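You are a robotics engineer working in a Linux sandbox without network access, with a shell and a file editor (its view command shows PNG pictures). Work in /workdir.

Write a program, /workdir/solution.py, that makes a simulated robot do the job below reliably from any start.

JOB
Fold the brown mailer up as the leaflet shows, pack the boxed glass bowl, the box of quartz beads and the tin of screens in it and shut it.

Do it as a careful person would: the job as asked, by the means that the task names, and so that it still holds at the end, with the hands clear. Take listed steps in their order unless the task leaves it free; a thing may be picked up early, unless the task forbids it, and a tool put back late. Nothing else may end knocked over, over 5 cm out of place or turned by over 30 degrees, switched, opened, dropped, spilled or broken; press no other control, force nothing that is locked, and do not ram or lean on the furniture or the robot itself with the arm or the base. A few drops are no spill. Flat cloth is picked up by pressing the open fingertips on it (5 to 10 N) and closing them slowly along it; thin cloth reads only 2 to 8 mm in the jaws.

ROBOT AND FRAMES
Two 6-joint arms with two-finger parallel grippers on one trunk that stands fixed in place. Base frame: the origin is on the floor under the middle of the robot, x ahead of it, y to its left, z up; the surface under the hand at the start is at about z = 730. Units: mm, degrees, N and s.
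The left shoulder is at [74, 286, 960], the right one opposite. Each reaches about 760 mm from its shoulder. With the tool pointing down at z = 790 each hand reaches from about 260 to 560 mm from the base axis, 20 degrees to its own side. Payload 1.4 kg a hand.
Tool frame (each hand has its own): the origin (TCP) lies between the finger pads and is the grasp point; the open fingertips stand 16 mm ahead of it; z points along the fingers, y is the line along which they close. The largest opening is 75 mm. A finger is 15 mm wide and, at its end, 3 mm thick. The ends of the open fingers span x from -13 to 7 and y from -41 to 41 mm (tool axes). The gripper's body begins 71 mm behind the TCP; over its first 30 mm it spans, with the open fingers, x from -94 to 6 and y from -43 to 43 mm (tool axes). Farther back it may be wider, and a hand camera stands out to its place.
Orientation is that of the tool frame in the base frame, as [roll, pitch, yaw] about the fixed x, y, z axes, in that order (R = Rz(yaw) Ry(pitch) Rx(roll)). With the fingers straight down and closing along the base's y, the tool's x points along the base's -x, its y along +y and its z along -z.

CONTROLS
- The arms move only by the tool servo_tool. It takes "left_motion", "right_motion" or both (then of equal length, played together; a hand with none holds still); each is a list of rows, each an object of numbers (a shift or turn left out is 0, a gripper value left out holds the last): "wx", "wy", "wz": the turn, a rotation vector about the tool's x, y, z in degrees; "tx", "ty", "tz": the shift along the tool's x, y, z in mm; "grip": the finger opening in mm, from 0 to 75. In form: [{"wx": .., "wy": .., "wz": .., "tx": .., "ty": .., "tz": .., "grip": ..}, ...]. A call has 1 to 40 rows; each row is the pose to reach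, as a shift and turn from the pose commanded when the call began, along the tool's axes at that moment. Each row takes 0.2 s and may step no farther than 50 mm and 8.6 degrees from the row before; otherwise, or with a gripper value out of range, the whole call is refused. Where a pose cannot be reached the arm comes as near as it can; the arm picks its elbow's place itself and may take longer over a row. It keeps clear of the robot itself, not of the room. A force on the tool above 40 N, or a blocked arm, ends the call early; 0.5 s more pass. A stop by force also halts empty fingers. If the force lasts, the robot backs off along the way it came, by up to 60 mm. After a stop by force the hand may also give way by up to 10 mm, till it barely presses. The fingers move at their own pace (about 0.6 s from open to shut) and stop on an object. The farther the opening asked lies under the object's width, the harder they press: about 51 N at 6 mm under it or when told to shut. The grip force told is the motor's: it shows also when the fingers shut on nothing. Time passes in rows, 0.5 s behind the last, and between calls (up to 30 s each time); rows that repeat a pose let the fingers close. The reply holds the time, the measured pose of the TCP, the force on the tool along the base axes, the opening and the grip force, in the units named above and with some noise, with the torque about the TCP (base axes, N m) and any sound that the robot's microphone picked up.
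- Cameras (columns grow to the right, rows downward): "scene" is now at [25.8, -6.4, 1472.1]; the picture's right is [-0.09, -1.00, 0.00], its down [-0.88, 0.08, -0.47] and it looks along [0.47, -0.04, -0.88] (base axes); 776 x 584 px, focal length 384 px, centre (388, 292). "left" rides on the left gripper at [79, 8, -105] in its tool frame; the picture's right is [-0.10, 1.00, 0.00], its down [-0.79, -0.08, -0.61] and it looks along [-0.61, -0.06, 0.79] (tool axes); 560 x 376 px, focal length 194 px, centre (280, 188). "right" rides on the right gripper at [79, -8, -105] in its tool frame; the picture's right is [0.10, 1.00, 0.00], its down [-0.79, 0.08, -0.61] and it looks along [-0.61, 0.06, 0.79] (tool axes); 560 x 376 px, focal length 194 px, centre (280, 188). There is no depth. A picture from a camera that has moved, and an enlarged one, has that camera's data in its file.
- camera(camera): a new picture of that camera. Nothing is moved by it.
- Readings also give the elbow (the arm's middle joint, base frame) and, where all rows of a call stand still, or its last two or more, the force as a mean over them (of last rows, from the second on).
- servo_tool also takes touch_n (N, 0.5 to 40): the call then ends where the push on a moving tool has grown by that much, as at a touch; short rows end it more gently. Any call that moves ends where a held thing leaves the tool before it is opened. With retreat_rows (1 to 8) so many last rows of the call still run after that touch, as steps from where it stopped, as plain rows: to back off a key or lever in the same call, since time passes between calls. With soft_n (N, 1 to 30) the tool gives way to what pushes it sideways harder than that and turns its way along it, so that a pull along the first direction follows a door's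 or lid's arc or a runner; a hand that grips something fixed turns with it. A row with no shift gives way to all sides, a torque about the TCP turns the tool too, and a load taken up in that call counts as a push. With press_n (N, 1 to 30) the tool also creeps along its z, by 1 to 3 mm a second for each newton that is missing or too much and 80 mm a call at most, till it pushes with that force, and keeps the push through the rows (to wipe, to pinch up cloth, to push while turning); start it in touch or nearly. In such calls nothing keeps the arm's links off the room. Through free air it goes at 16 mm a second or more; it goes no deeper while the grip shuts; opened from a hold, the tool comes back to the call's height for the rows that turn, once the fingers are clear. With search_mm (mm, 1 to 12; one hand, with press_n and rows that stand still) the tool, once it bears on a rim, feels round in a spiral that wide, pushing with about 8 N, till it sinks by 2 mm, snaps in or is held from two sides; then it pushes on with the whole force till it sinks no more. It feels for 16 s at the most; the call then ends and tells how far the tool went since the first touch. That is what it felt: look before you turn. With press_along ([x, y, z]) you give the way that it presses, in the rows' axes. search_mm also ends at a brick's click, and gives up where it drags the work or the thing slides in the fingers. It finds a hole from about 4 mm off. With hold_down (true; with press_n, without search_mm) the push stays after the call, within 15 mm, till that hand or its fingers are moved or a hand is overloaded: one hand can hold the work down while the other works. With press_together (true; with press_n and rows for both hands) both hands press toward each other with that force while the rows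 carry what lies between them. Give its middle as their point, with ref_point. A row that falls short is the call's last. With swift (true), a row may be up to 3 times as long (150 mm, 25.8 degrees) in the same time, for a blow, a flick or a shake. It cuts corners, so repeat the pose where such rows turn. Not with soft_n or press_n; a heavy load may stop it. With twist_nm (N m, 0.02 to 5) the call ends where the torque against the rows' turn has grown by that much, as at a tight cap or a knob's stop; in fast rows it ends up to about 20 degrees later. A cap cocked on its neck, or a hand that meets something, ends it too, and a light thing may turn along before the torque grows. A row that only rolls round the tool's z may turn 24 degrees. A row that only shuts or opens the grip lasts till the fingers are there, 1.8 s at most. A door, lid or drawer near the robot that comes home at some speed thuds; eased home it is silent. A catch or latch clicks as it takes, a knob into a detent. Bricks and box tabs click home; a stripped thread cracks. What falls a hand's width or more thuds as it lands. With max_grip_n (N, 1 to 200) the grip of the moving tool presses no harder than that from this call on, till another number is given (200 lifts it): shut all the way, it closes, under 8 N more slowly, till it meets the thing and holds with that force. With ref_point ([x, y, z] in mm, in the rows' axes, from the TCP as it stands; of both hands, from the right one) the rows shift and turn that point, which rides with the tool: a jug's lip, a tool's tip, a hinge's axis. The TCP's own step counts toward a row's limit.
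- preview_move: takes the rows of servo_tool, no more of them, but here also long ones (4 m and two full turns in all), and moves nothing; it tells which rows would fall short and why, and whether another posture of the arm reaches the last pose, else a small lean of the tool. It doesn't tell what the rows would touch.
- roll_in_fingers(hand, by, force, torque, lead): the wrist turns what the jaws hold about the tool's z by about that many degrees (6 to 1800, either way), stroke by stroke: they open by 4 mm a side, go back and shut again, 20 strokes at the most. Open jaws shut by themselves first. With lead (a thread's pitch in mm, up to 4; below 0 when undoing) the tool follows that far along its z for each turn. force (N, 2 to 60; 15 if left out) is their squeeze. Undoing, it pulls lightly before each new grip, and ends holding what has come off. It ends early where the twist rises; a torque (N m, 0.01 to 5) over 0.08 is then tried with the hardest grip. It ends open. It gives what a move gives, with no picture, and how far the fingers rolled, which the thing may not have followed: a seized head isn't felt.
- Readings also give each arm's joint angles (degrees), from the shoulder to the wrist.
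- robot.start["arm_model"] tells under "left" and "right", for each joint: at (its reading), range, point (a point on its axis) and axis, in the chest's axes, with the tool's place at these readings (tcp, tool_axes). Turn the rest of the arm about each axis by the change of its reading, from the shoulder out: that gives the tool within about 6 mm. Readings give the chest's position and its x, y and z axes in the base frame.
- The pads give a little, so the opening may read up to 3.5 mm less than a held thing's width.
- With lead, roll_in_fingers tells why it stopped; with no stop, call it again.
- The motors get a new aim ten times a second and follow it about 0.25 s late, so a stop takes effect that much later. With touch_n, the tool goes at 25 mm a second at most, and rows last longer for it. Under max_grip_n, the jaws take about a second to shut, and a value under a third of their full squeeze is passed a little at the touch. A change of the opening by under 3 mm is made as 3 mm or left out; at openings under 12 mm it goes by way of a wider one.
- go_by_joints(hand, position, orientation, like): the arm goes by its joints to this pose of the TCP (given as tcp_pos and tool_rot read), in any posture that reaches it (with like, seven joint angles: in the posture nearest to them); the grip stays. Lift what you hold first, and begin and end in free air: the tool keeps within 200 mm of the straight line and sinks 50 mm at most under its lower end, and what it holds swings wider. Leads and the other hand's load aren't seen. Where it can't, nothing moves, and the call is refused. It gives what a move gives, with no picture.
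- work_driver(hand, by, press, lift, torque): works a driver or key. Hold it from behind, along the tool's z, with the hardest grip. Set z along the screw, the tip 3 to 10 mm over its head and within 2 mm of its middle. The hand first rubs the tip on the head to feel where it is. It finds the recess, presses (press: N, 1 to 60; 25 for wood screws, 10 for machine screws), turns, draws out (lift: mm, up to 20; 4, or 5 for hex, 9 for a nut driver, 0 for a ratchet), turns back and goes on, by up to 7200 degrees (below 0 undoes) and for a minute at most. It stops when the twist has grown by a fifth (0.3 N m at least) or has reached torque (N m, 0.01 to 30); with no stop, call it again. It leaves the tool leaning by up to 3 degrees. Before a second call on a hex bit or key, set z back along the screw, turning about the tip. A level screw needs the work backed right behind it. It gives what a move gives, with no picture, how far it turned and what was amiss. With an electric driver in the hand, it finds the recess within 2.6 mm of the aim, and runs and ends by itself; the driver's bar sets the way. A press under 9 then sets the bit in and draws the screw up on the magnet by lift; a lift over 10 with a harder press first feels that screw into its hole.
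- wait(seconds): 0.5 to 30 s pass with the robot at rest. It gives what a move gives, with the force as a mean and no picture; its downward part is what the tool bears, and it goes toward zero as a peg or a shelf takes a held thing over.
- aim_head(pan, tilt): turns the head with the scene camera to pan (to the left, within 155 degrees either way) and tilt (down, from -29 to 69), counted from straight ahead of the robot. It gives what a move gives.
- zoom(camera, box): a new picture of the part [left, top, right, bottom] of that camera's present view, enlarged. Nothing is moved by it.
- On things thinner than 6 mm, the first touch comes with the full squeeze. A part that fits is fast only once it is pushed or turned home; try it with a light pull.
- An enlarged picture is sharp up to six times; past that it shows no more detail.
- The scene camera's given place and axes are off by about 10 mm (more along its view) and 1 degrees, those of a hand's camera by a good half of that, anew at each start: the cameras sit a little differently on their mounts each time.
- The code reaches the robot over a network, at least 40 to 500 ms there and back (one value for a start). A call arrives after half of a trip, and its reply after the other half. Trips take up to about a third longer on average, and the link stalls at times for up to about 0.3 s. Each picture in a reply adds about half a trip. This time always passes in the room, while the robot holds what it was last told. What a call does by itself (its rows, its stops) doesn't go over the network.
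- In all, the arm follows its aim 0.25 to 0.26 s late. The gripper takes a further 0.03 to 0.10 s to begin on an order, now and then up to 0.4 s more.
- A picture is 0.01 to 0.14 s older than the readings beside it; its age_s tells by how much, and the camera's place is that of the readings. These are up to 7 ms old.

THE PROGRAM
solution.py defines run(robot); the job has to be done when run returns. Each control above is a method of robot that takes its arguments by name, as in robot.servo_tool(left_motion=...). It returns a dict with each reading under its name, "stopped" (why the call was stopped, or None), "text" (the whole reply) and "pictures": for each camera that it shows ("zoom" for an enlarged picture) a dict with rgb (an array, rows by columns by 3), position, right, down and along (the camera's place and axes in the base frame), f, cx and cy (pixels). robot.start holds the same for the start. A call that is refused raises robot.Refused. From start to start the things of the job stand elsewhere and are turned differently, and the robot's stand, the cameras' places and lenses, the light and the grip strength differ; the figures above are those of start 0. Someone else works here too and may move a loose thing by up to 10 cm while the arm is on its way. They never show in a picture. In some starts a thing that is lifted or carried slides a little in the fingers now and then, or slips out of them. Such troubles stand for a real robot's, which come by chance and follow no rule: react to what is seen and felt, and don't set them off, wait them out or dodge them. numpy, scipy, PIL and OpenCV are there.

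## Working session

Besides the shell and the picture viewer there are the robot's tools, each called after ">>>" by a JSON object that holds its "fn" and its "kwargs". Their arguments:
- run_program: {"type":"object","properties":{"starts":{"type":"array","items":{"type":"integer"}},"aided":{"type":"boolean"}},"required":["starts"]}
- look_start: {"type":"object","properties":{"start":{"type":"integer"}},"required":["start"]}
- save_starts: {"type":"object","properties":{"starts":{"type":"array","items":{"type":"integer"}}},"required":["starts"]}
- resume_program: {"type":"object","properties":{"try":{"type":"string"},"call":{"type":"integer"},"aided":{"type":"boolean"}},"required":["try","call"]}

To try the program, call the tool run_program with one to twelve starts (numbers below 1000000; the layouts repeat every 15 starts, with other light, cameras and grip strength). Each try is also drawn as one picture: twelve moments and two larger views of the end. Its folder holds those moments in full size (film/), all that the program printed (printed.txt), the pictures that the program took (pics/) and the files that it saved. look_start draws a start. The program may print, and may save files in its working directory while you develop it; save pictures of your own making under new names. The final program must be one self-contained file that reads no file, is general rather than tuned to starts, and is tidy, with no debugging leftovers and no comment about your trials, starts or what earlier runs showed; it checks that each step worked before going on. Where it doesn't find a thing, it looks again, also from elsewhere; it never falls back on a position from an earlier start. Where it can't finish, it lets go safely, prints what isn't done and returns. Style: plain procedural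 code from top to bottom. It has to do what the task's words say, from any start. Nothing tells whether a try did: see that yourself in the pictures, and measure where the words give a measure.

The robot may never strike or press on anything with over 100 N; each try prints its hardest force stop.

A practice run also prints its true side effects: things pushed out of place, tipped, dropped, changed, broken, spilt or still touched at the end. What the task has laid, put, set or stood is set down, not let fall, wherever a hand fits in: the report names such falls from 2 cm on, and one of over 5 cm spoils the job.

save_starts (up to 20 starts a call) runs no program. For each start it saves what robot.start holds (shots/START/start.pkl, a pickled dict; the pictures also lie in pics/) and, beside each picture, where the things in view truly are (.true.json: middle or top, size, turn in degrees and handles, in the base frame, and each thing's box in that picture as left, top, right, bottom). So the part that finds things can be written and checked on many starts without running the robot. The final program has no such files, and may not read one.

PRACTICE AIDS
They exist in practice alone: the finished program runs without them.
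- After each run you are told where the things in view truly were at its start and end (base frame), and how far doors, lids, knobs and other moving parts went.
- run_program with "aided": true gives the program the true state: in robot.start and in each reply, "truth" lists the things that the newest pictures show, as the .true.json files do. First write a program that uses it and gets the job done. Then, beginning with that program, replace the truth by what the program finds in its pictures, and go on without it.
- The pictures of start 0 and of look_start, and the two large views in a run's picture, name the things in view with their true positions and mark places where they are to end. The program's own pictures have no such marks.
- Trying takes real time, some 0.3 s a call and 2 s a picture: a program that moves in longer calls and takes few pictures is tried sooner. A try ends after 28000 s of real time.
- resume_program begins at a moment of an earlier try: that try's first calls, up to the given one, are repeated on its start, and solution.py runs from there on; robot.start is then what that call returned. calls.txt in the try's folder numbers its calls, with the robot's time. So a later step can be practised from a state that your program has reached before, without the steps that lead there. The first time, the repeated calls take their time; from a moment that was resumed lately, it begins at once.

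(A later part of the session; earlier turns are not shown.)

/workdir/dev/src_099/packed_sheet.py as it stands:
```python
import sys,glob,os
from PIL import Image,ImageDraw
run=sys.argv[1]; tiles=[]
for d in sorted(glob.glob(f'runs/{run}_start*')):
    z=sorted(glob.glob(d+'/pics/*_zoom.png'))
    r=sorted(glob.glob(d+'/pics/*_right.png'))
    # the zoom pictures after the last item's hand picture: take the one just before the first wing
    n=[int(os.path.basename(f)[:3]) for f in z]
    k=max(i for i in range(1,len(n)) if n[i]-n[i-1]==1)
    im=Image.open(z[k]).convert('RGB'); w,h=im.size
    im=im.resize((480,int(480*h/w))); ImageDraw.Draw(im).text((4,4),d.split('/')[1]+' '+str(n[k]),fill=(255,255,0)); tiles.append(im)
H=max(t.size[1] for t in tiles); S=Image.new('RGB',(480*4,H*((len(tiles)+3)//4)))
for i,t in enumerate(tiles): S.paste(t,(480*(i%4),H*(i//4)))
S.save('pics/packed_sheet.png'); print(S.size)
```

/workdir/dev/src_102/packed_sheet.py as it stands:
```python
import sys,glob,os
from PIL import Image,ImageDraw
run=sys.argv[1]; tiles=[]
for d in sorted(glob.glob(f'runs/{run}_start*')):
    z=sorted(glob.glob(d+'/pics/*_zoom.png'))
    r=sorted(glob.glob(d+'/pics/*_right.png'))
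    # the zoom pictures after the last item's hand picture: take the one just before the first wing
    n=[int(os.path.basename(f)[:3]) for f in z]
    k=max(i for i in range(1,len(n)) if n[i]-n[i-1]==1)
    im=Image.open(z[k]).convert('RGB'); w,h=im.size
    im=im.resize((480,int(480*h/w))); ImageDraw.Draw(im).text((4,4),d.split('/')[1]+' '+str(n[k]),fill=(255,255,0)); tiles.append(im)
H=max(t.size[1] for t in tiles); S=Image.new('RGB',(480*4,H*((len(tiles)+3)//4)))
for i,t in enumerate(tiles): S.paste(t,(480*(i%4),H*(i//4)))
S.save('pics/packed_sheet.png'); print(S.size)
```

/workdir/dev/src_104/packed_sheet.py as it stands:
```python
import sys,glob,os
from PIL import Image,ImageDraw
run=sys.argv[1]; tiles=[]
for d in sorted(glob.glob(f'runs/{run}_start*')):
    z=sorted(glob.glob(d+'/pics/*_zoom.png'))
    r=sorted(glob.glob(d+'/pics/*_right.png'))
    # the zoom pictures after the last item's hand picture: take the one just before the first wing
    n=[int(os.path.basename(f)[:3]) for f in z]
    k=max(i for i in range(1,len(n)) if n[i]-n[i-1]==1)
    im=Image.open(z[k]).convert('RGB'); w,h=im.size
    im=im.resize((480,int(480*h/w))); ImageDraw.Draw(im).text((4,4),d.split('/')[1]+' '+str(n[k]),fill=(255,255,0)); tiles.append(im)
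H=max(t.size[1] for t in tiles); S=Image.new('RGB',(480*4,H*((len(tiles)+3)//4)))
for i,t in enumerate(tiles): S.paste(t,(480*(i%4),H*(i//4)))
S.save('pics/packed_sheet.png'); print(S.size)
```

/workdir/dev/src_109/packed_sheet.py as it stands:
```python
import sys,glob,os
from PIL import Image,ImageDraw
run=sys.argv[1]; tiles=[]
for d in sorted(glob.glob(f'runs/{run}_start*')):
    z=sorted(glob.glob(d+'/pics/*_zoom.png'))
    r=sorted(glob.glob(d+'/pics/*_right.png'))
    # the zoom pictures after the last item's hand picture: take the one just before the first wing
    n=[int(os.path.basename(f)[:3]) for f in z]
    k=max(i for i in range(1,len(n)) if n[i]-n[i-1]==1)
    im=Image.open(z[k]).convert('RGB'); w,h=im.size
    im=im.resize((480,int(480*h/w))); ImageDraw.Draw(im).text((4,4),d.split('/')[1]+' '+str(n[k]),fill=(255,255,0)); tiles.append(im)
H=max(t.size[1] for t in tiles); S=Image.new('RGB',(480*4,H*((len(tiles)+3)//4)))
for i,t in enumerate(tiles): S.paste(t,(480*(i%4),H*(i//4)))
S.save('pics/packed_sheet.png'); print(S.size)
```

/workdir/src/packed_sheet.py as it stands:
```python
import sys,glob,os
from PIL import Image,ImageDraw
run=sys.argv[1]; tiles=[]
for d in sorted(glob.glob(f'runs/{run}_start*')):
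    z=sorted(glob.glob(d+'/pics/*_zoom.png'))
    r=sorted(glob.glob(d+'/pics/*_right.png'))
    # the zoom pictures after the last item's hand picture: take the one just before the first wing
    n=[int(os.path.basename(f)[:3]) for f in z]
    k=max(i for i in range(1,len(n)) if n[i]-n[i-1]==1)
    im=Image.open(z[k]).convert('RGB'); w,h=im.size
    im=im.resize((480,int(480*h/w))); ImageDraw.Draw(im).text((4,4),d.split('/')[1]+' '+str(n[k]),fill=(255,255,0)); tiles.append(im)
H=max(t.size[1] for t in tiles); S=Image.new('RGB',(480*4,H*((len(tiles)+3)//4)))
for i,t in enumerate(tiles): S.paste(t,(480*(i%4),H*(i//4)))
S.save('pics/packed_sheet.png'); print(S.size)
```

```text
truly, at the start (base frame, mm): brown mailer middle [403.0, 42.0, 731.0], turned -68.0 degrees; boxed glass bowl middle [374.0, -232.0, 742.0], turned -81.0 degrees; brown mailer inside top [406.0, 44.0, 733.0], turned -68.0 degrees; box of quartz beads middle [449.0, -290.0, 739.0], turned -67.0 degrees; tin of screens middle [455.0, -393.0, 739.0], turned -169.0 degrees; brown mailer front wall middle [317.0, 7.0, 731.0], turned to 0.0 degrees (shut 90.0, open 0.0); brown mailer left front ear middle [272.0, 121.0, 731.0], turned to -0.0 degrees (shut 90.0, open 0.0); brown mailer right front ear middle [363.0, -106.0, 731.0], turned to -0.0 degrees (shut 90.0, open 0.0); brown mailer left outer wall middle [354.0, 163.0, 731.0], turned to 0.0 degrees (shut 90.0, open 0.0); brown mailer left wall top middle [341.0, 195.0, 731.0], turned to 0.0 degrees (shut 90.0, open 0.0); brown mailer right inner wall middle [477.0, -143.0, 731.0], turned to 0.0 degrees (shut 90.0, open 0.0); brown mailer right wall top middle [464.0, -111.0, 731.0], turned to 0.0 degrees (shut 90.0, open 0.0); brown mailer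 right outer wall middle [451.0, -78.0, 731.0], turned to 0.0 degrees (shut 90.0, open 0.0); brown mailer left inner wall middle [328.0, 227.0, 731.0], turned to 0.0 degrees (shut 90.0, open 0.0); brown mailer back wall middle [489.0, 77.0, 731.0], turned to -0.0 degrees (shut 90.0, open 0.0); brown mailer left back ear middle [442.0, 190.0, 731.0], turned to 0.0 degrees (shut 90.0, open 0.0)
truly, at the end (base frame, mm): brown mailer middle [402.0, 10.0, 731.0], turned -87.0 degrees; brown mailer left wall top middle [397.0, 105.0, 794.0], turned to 91.5 degrees (shut 90.0, open 0.0); brown mailer right wall top middle [406.0, -85.0, 795.0], turned to 86.4 degrees (shut 90.0, open 0.0); brown mailer left outer wall middle [397.0, 108.0, 763.0], turned to 89.6 degrees (shut 90.0, open 0.0); brown mailer right outer wall middle [406.0, -89.0, 763.0], turned to 89.6 degrees (shut 90.0, open 0.0); brown mailer left front ear middle [363.0, 103.0, 762.0], turned to 89.5 degrees (shut 90.0, open 0.0); brown mailer right front ear middle [372.0, -87.0, 762.0], turned to 89.5 degrees (shut 90.0, open 0.0); brown mailer left inner wall middle [397.0, 101.0, 763.0], turned to 87.8 degrees (shut 90.0, open 0.0); brown mailer left lid wing middle [398.0, 96.0, 769.0], turned to 92.5 degrees (shut 90.0, open 0.0); brown mailer right inner wall middle [406.0, -82.0, 764.0], turned to 92.9 degrees (shut 90.0, open 0.0); brown mailer right lid wing middle [406.0, -77.0, 769.0], turned to 91.1 degrees (shut 90.0, open 0.0); brown mailer lid middle [402.0, 10.0, 792.0], turned to 91.0 degrees (shut 90.0, open 0.0); brown mailer front wall middle [340.0, 7.0, 763.0], turned to 89.2 degrees (shut 90.0, open 0.0); brown mailer tuck flap middle [343.0, 7.0, 762.0], turned to 88.6 degrees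 (shut 90.0, open 0.0); brown mailer back wall middle [462.0, 12.0, 763.0], turned to 91.2 degrees (shut 90.0, open 0.0); mailer leaflet middle [661.0, -333.0, 863.0], turned -88.0 degrees
truly, parts that move: brown mailer front wall turns from 90 (shut) to 0 (open) degrees: 0 at the start, 0 to 147.8 on the way, 89.2 at the end; brown mailer left front ear turns from 90 (shut) to 0 (open) degrees: -0 at the start, -31.7 to 149.5 on the way, 89.5 at the end; brown mailer right front ear turns from 90 (shut) to 0 (open) degrees: -0 at the start, -31.7 to 147.6 on the way, 89.5 at the end; brown mailer left outer wall turns from 90 (shut) to 0 (open) degrees: 0 at the start, 0 to 90.1 on the way, 89.6 at the end; brown mailer left wall top turns from 90 (shut) to 0 (open) degrees: 0 at the start, 0 to 98.9 on the way, 91.5 at the end; brown mailer right inner wall turns from 90 (shut) to 0 (open) degrees: 0 at the start, 0 to 109.1 on the way, 92.9 at the end; brown mailer right wall top turns from 90 (shut) to 0 (open) degrees: 0 at the start, -0.1 to 99.1 on the way, 86.4 at the end; brown mailer right outer wall turns from 90 (shut) to 0 (open) degrees: 0 at the start, 0 to 90.3 on the way, 89.6 at the end
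The mailer is folded, packed and shut.

start 114: the program ran to its end; ended at 1166 s after 473 calls; force stops 0; side effects: none; picture: runs/110_start114/film.png
truly, at the start (base frame, mm): brown mailer middle [451.0, 237.0, 731.0], turned -93.0 degrees; boxed glass bowl middle [376.0, -42.0, 742.0], turned -32.0 degrees; brown mailer inside top [455.0, 237.0, 733.0], turned -93.0 degrees; box of quartz beads middle [403.0, -247.0, 739.0], turned -117.0 degrees; tin of screens middle [445.0, -167.0, 739.0], turned -58.0 degrees; brown mailer right front ear middle [353.0, 119.0, 731.0], turned to -0.0 degrees (shut 90.0, open 0.0); brown mailer front wall middle [358.0, 241.0, 731.0], turned to 0.0 degrees (shut 90.0, open 0.0); brown mailer right outer wall middle [445.0, 107.0, 731.0], turned to 0.0 degrees (shut 90.0, open 0.0); brown mailer right wall top middle [443.0, 72.0, 731.0], turned to 0.0 degrees (shut 90.0, open 0.0); brown mailer right inner wall middle [442.0, 38.0, 731.0], turned to 0.0 degrees (shut 90.0, open 0.0); brown mailer right back ear middle [537.0, 110.0, 731.0], turned to 0.0 degrees (shut 90.0, open 0.0); brown mailer back wall middle [544.0, 233.0, 731.0], turned to -0.0 degrees (shut 90.0, open 0.0); brown mailer left front ear middle [365.0, 363.0, 731.0], turned to -0.0 degrees (shut 90.0, open 0.0); brown mailer left outer wall middle [457.0, 367.0, 731.0], turned to 0.0 degrees (shut 90.0, open 0.0); brown mailer left wall top middle [458.0, 401.0, 731.0], turned to 0.0 degrees (shut 90.0, open 0.0); brown mailer left back ear middle [548.0, 355.0, 731.0], turned to 0.0 degrees (shut 90.0, open 0.0)
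truly, at the end (base frame, mm): brown mailer middle [402.0, 10.0, 731.0], turned -91.0 degrees; brown mailer right wall top middle [401.0, -85.0, 795.0], turned to 86.2 degrees (shut 90.0, open 0.0); brown mailer left wall top middle [403.0, 105.0, 795.0], turned to 88.6 degrees (shut 90.0, open 0.0); brown mailer right outer wall middle [401.0, -88.0, 763.0], turned to 89.6 degrees (shut 90.0, open 0.0); brown mailer left outer wall middle [403.0, 109.0, 763.0], turned to 89.6 degrees (shut 90.0, open 0.0); brown mailer right front ear middle [366.0, -85.0, 762.0], turned to 89.5 degrees (shut 90.0, open 0.0); brown mailer left front ear middle [368.0, 106.0, 762.0], turned to 89.5 degrees (shut 90.0, open 0.0); brown mailer right inner wall middle [401.0, -81.0, 764.0], turned to 93.1 degrees (shut 90.0, open 0.0); brown mailer right lid wing middle [401.0, -76.0, 769.0], turned to 91.2 degrees (shut 90.0, open 0.0); brown mailer left inner wall middle [403.0, 102.0, 764.0], turned to 90.8 degrees (shut 90.0, open 0.0); brown mailer left lid wing middle [403.0, 97.0, 769.0], turned to 91.1 degrees (shut 90.0, open 0.0); brown mailer lid middle [402.0, 10.0, 792.0], turned to 91.0 degrees (shut 90.0, open 0.0); brown mailer front wall middle [340.0, 11.0, 763.0], turned to 89.2 degrees (shut 90.0, open 0.0); brown mailer tuck flap middle [343.0, 11.0, 762.0], turned to 88.6 degrees (shut 90.0, open 0.0); brown mailer back wall middle [463.0, 9.0, 763.0], turned to 91.2 degrees (shut 90.0, open 0.0); mailer leaflet middle [672.0, -179.0, 863.0], turned -87.0 degrees
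truly, parts that move: brown mailer right front ear turns from 90 (shut) to 0 (open) degrees: -0 at the start, -26.3 to 151.7 on the way, 89.5 at the end; brown mailer front wall turns from 90 (shut) to 0 (open) degrees: 0 at the start, 0 to 145.8 on the way, 89.2 at the end; brown mailer right outer wall turns from 90 (shut) to 0 (open) degrees: 0 at the start, -0.1 to 90.3 on the way, 89.6 at the end; brown mailer right wall top turns from 90 (shut) to 0 (open) degrees: 0 at the start, -0.3 to 99 on the way, 86.2 at the end; brown mailer right inner wall turns from 90 (shut) to 0 (open) degrees: 0 at the start, -0.2 to 110.4 on the way, 93.1 at the end; brown mailer right back ear turns from 90 (shut) to 0 (open) degrees: 0 at the start, 0 to 139.7 on the way, 89.6 at the end; brown mailer back wall turns from 90 (shut) to 0 (open) degrees: -0 at the start, -0 to 132.5 on the way, 91.2 at the end; brown mailer left front ear turns from 90 (shut) to 0 (open) degrees: -0 at the start, -26.3 to 149.6 on the way, 89.5 at the end
The mailer is folded, packed and shut.

start 116: the program ran to its end; ended at 1213 s after 473 calls; force stops 0; side effects: none; picture: runs/110_start116/film.png
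truly, at the start (base frame, mm): brown mailer middle [453.0, 122.0, 731.0], turned -122.0 degrees; boxed glass bowl middle [306.0, -224.0, 742.0], turned -108.0 degrees; brown mailer inside top [456.0, 120.0, 733.0], turned -122.0 degrees; box of quartz beads middle [450.0, -307.0, 739.0], turned 22.0 degrees; tin of screens middle [516.0, -161.0, 739.0], turned -150.0 degrees; brown mailer right front ear middle [309.0, 68.0, 731.0], turned to -0.0 degrees (shut 90.0, open 0.0); brown mailer right outer wall middle [383.0, 13.0, 731.0], turned to 0.0 degrees (shut 90.0, open 0.0); brown mailer right wall top middle [364.0, -17.0, 731.0], turned to 0.0 degrees (shut 90.0, open 0.0); brown mailer front wall middle [374.0, 172.0, 731.0], turned to 0.0 degrees (shut 90.0, open 0.0); brown mailer right inner wall middle [346.0, -46.0, 731.0], turned to 0.0 degrees (shut 90.0, open 0.0); brown mailer right back ear middle [464.0, -30.0, 731.0], turned to 0.0 degrees (shut 90.0, open 0.0); brown mailer back wall middle [531.0, 72.0, 731.0], turned to -0.0 degrees (shut 90.0, open 0.0); brown mailer left front ear middle [441.0, 275.0, 731.0], turned to -0.0 degrees (shut 90.0, open 0.0); brown mailer left outer wall middle [522.0, 232.0, 731.0], turned to 0.0 degrees (shut 90.0, open 0.0); brown mailer right lid wing middle [550.0, -70.0, 731.0], turned to 0.0 degrees (shut 90.0, open 0.0); brown mailer lid middle [608.0, 23.0, 731.0], turned to -0.0 degrees (shut 90.0, open 0.0)
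truly, at the end (base frame, mm): brown mailer middle [404.0, 9.0, 731.0], turned -88.0 degrees; brown mailer right wall top middle [408.0, -86.0, 795.0], turned to 86.6 degrees (shut 90.0, open 0.0); brown mailer left wall top middle [400.0, 104.0, 795.0], turned to 90.4 degrees (shut 90.0, open 0.0); brown mailer right outer wall middle [408.0, -89.0, 763.0], turned to 89.6 degrees (shut 90.0, open 0.0); brown mailer left outer wall middle [400.0, 107.0, 763.0], turned to 89.6 degrees (shut 90.0, open 0.0); brown mailer right front ear middle [374.0, -87.0, 762.0], turned to 89.5 degrees (shut 90.0, open 0.0); brown mailer right lid wing middle [408.0, -78.0, 769.0], turned to 90.1 degrees (shut 90.0, open 0.0); brown mailer right inner wall middle [408.0, -82.0, 764.0], turned to 92.8 degrees (shut 90.0, open 0.0); brown mailer left lid wing middle [401.0, 96.0, 769.0], turned to 91.0 degrees (shut 90.0, open 0.0); brown mailer left inner wall middle [400.0, 100.0, 763.0], turned to 89.0 degrees (shut 90.0, open 0.0); brown mailer left front ear middle [366.0, 103.0, 762.0], turned to 89.5 degrees (shut 90.0, open 0.0); brown mailer lid middle [405.0, 9.0, 792.0], turned to 91.0 degrees (shut 90.0, open 0.0); brown mailer front wall middle [342.0, 6.0, 763.0], turned to 89.2 degrees (shut 90.0, open 0.0); brown mailer tuck flap middle [345.0, 7.0, 762.0], turned to 88.6 degrees (shut 90.0, open 0.0); brown mailer back wall middle [465.0, 12.0, 763.0], turned to 91.2 degrees (shut 90.0, open 0.0); mailer leaflet middle [699.0, -335.0, 863.0], turned -90.0 degrees
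truly, parts that move: brown mailer right front ear turns from 90 (shut) to 0 (open) degrees: -0 at the start, -43 to 146.6 on the way, 89.5 at the end; brown mailer right outer wall turns from 90 (shut) to 0 (open) degrees: 0 at the start, 0 to 90.3 on the way, 89.6 at the end; brown mailer right wall top turns from 90 (shut) to 0 (open) degrees: 0 at the start, -0.2 to 98.3 on the way, 86.6 at the end; brown mailer front wall turns from 90 (shut) to 0 (open) degrees: 0 at the start, 0 to 150.5 on the way, 89.2 at the end; brown mailer right inner wall turns from 90 (shut) to 0 (open) degrees: 0 at the start, 0 to 108.4 on the way, 92.8 at the end; brown mailer right back ear turns from 90 (shut) to 0 (open) degrees: 0 at the start, 0 to 140.6 on the way, 89.5 at the end; brown mailer back wall turns from 90 (shut) to 0 (open) degrees: -0 at the start, -0 to 132.4 on the way, 91.2 at the end; brown mailer left front ear turns from 90 (shut) to 0 (open) degrees: -0 at the start, -43 to 145.2 on the way, 89.5 at the end
The mailer is folded, packed and shut.

start 121: the program ran to its end; ended at 1139 s after 484 calls; force stops 0; side effects: none; picture: runs/110_start121/film.png
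truly, at the start (base frame, mm): brown mailer middle [407.0, 173.0, 731.0], turned -86.0 degrees; boxed glass bowl middle [403.0, -142.0, 742.0], turned -22.0 degrees; brown mailer inside top [411.0, 173.0, 733.0], turned -86.0 degrees; box of quartz beads middle [305.0, -279.0, 739.0], turned -134.0 degrees; tin of screens middle [254.0, -45.0, 739.0], turned -123.0 degrees; brown mailer front wall middle [314.0, 166.0, 731.0], turned to 0.0 degrees (shut 90.0, open 0.0); brown mailer right front ear middle [324.0, 44.0, 731.0], turned to -0.0 degrees (shut 90.0, open 0.0); brown mailer right outer wall middle [417.0, 43.0, 731.0], turned to 0.0 degrees (shut 90.0, open 0.0); brown mailer right inner wall middle [422.0, -26.0, 731.0], turned to 0.0 degrees (shut 90.0, open 0.0); brown mailer back wall middle [500.0, 179.0, 731.0], turned to -0.0 degrees (shut 90.0, open 0.0); brown mailer right wall top middle [419.0, 8.0, 731.0], turned to 0.0 degrees (shut 90.0, open 0.0); brown mailer right back ear middle [507.0, 57.0, 731.0], turned to 0.0 degrees (shut 90.0, open 0.0); brown mailer left front ear middle [307.0, 288.0, 731.0], turned to -0.0 degrees (shut 90.0, open 0.0); mailer leaflet middle [580.0, -273.0, 863.0], turned -88.0 degrees; brown mailer left outer wall middle [397.0, 302.0, 731.0], turned to 0.0 degrees (shut 90.0, open 0.0); brown mailer left wall top middle [395.0, 337.0, 731.0], turned to 0.0 degrees (shut 90.0, open 0.0)
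truly, at the end (base frame, mm): brown mailer middle [412.0, 16.0, 731.0], turned -90.0 degrees; brown mailer left wall top middle [412.0, 111.0, 795.0], turned to 90.0 degrees (shut 90.0, open 0.0); brown mailer right wall top middle [413.0, -79.0, 795.0], turned to 87.1 degrees (shut 90.0, open 0.0); brown mailer left outer wall middle [412.0, 114.0, 763.0], turned to 89.6 degrees (shut 90.0, open 0.0); brown mailer right outer wall middle [413.0, -83.0, 763.0], turned to 89.6 degrees (shut 90.0, open 0.0); brown mailer right front ear middle [378.0, -79.0, 762.0], turned to 89.5 degrees (shut 90.0, open 0.0); brown mailer left front ear middle [378.0, 111.0, 762.0], turned to 89.5 degrees (shut 90.0, open 0.0); brown mailer left inner wall middle [412.0, 107.0, 764.0], turned to 89.4 degrees (shut 90.0, open 0.0); brown mailer left lid wing middle [412.0, 102.0, 769.0], turned to 91.5 degrees (shut 90.0, open 0.0); brown mailer right inner wall middle [413.0, -76.0, 764.0], turned to 92.2 degrees (shut 90.0, open 0.0); brown mailer right lid wing middle [413.0, -71.0, 769.0], turned to 91.1 degrees (shut 90.0, open 0.0); mailer leaflet middle [582.0, -272.0, 863.0], turned -89.0 degrees; brown mailer lid middle [413.0, 16.0, 792.0], turned to 91.0 degrees (shut 90.0, open 0.0); brown mailer front wall middle [350.0, 16.0, 763.0], turned to 89.2 degrees (shut 90.0, open 0.0); brown mailer tuck flap middle [353.0, 16.0, 762.0], turned to 88.6 degrees (shut 90.0, open 0.0); brown mailer back wall middle [473.0, 16.0, 763.0], turned to 91.2 degrees (shut 90.0, open 0.0)
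truly, parts that move: brown mailer front wall turns from 90 (shut) to 0 (open) degrees: 0 at the start, 0 to 147.7 on the way, 89.2 at the end; brown mailer right front ear turns from 90 (shut) to 0 (open) degrees: -0 at the start, -31.1 to 149.4 on the way, 89.5 at the end; brown mailer right outer wall turns from 90 (shut) to 0 (open) degrees: 0 at the start, 0 to 90.3 on the way, 89.6 at the end; brown mailer right inner wall turns from 90 (shut) to 0 (open) degrees: 0 at the start, 0 to 109.6 on the way, 92.2 at the end; brown mailer back wall turns from 90 (shut) to 0 (open) degrees: -0 at the start, -0 to 133.4 on the way, 91.2 at the end; brown mailer right wall top turns from 90 (shut) to 0 (open) degrees: 0 at the start, 0 to 99.2 on the way, 87.1 at the end; brown mailer right back ear turns from 90 (shut) to 0 (open) degrees: 0 at the start, 0 to 145.2 on the way, 89.6 at the end; brown mailer left front ear turns from 90 (shut) to 0 (open) degrees: -0 at the start, -31.1 to 148.2 on the way, 89.5 at the end
The mailer is folded, packed and shut.
```

```bash
cd /workdir && python3 src/packed_sheet.py 110; cat runs/110_start112/printed.txt; ls runs/110_start112/pics | tail -30; tail -40 runs/110_start112/calls.txt | cut -c1-220
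```

```text
(1920, 1083)
While trying to fold the right ears in: the arm was stopped: stopped in row 3 (right hand): the arm was blocked; the commanded pose is now the measured one
While trying to fold the right ears in: the arm was stopped: stopped in row 3 (right hand): the arm was blocked; the commanded pose is now the measured one
While trying to fold the right ears in: the arm was stopped: stopped in row 3 (right hand): the arm was blocked; the commanded pose is now the measured one
Not done: could not fold the right ears in, nor do what follows it.
181_left.json
181_left.png
185_left.json
185_left.png
189_right.json
189_right.png
192_right.json
192_right.png
196_right.json
196_right.png
199_right.json
199_right.png
202_right.json
202_right.png
238_zoom.json
238_zoom.png
244_zoom.json
244_zoom.png
260_zoom.json
260_zoom.png
277_zoom.json
277_zoom.png
299_zoom.json
299_zoom.png
320_zoom.json
320_zoom.png
335_zoom.json
335_zoom.png
349_zoom.json
349_zoom.png
265 669.0 s servo_tool
266 672.6 s servo_tool
267 674.0 s servo_tool
268 676.5 s servo_tool
269 679.0 s servo_tool
270 682.0 s servo_tool
271 682.9 s go_by_joints
272 685.5 s servo_tool
273 686.5 s go_by_joints
274 686.7 s zoom
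275 689.7 s go_by_joints
276 690.6 s go_by_joints
277 693.5 s servo_tool
278 694.9 s servo_tool
279 696.6 s servo_tool
280 699.2 s servo_tool
281 700.5 s servo_tool
282 703.0 s servo_tool
283 705.6 s servo_tool
284 708.5 s servo_tool
285 709.5 s go_by_joints
286 712.1 s servo_tool
287 713.0 s go_by_joints
288 713.3 s zoom
289 715.5 s go_by_joints
290 716.4 s go_by_joints
291 719.3 s servo_tool
292 720.6 s servo_tool
293 722.6 s servo_tool
294 725.2 s servo_tool
295 726.5 s servo_tool
296 729.1 s servo_tool
297 731.6 s servo_tool
298 734.6 s servo_tool
299 735.5 s go_by_joints
300 738.2 s servo_tool
301 739.1 s go_by_joints
302 739.4 s zoom
303 742.4 s go_by_joints
304 743.3 s go_by_joints
```

View /workdir/pics/packed_sheet.png

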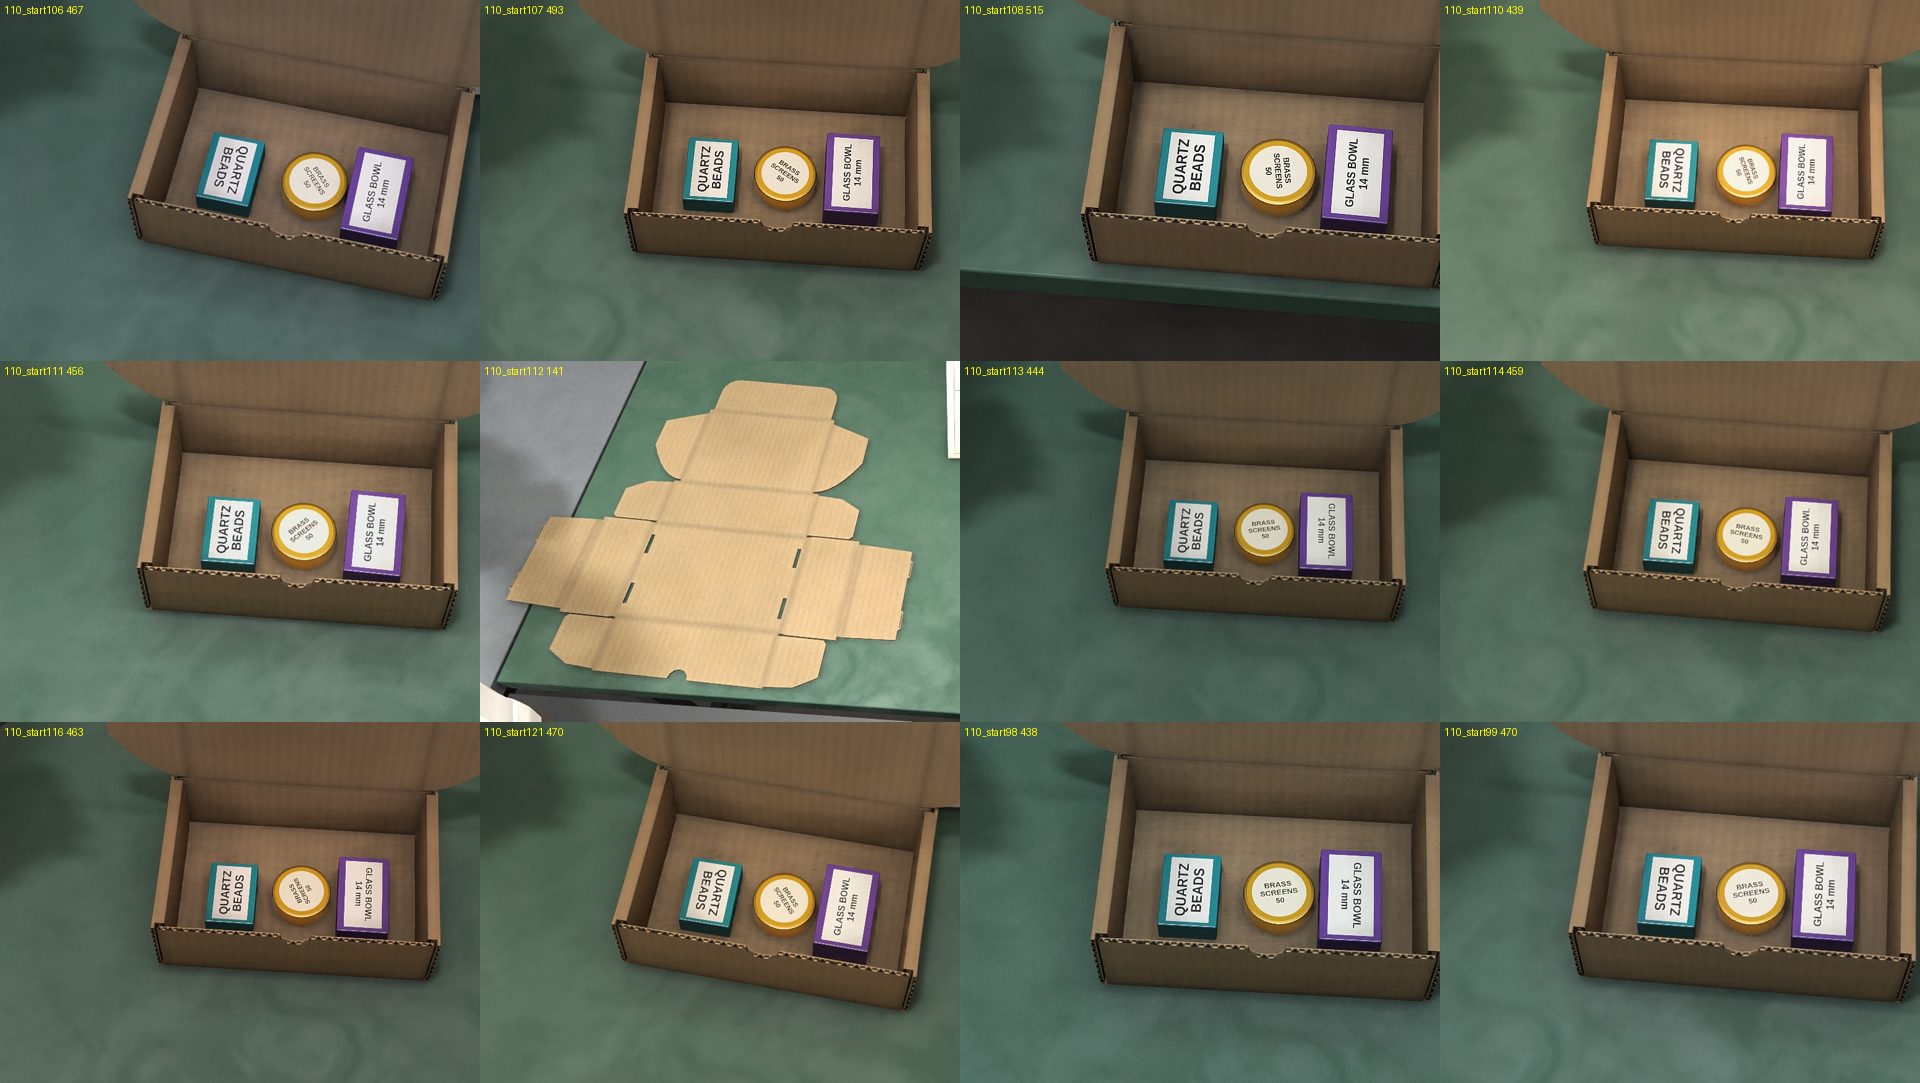

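View /workdir/runs/110_start112/film.png

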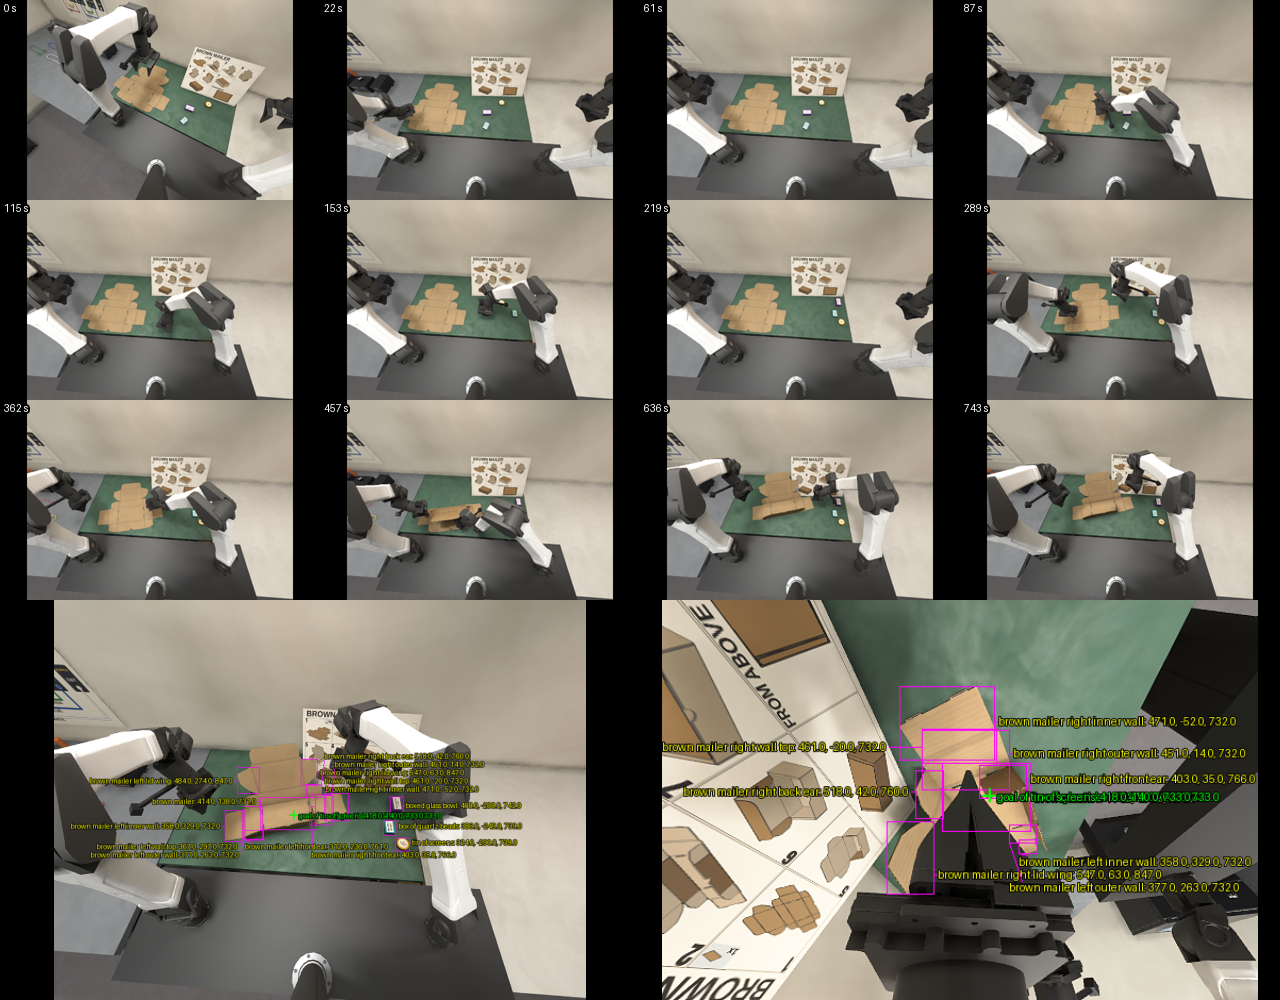

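```bash
cd /workdir && cmp solution.py src/final_110.txt && echo "same as tested build" && python3 -m py_compile solution.py && grep -nE "open\(|pickle|imread|imwrite|truth|\.save\(" solution.py; grep -nE "^(import|from) " solution.py; for d in runs/110_start*; do echo "$d: $(tr '\n' '|' < $d/printed.txt | cut -c1-140)"; done
```

```text
same as tested build
6:import functools
7:import itertools
8:from collections import namedtuple
9:from types import SimpleNamespace
11:import cv2
12:import numpy as np
13:from scipy.ndimage import map_coordinates
14:from scipy.optimize import least_squares
15:from scipy.sparse.csgraph import dijkstra
16:from scipy.spatial import cKDTree
17:from scipy.spatial.distance import cdist
18:from scipy.spatial.transform import Rotation
runs/110_start106: The mailer is folded, packed and shut.|
runs/110_start107: While trying to raise the back wall: the finger slipped off the lid|The mailer is folded, packed and shut.|
runs/110_start108: The mailer is folded, packed and shut.|
runs/110_start110: The mailer is folded, packed and shut.|
runs/110_start111: The mailer is folded, packed and shut.|
runs/110_start112: While trying to fold the right ears in: the arm was stopped: stopped in row 3 (right hand): the arm was blocked; the commanded pose is now t
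runs/110_start113: The mailer is folded, packed and shut.|
runs/110_start114: The mailer is folded, packed and shut.|
runs/110_start116: The mailer is folded, packed and shut.|
runs/110_start121: The mailer is folded, packed and shut.|
runs/110_start98: The mailer is folded, packed and shut.|
runs/110_start99: The mailer is folded, packed and shut.|
```

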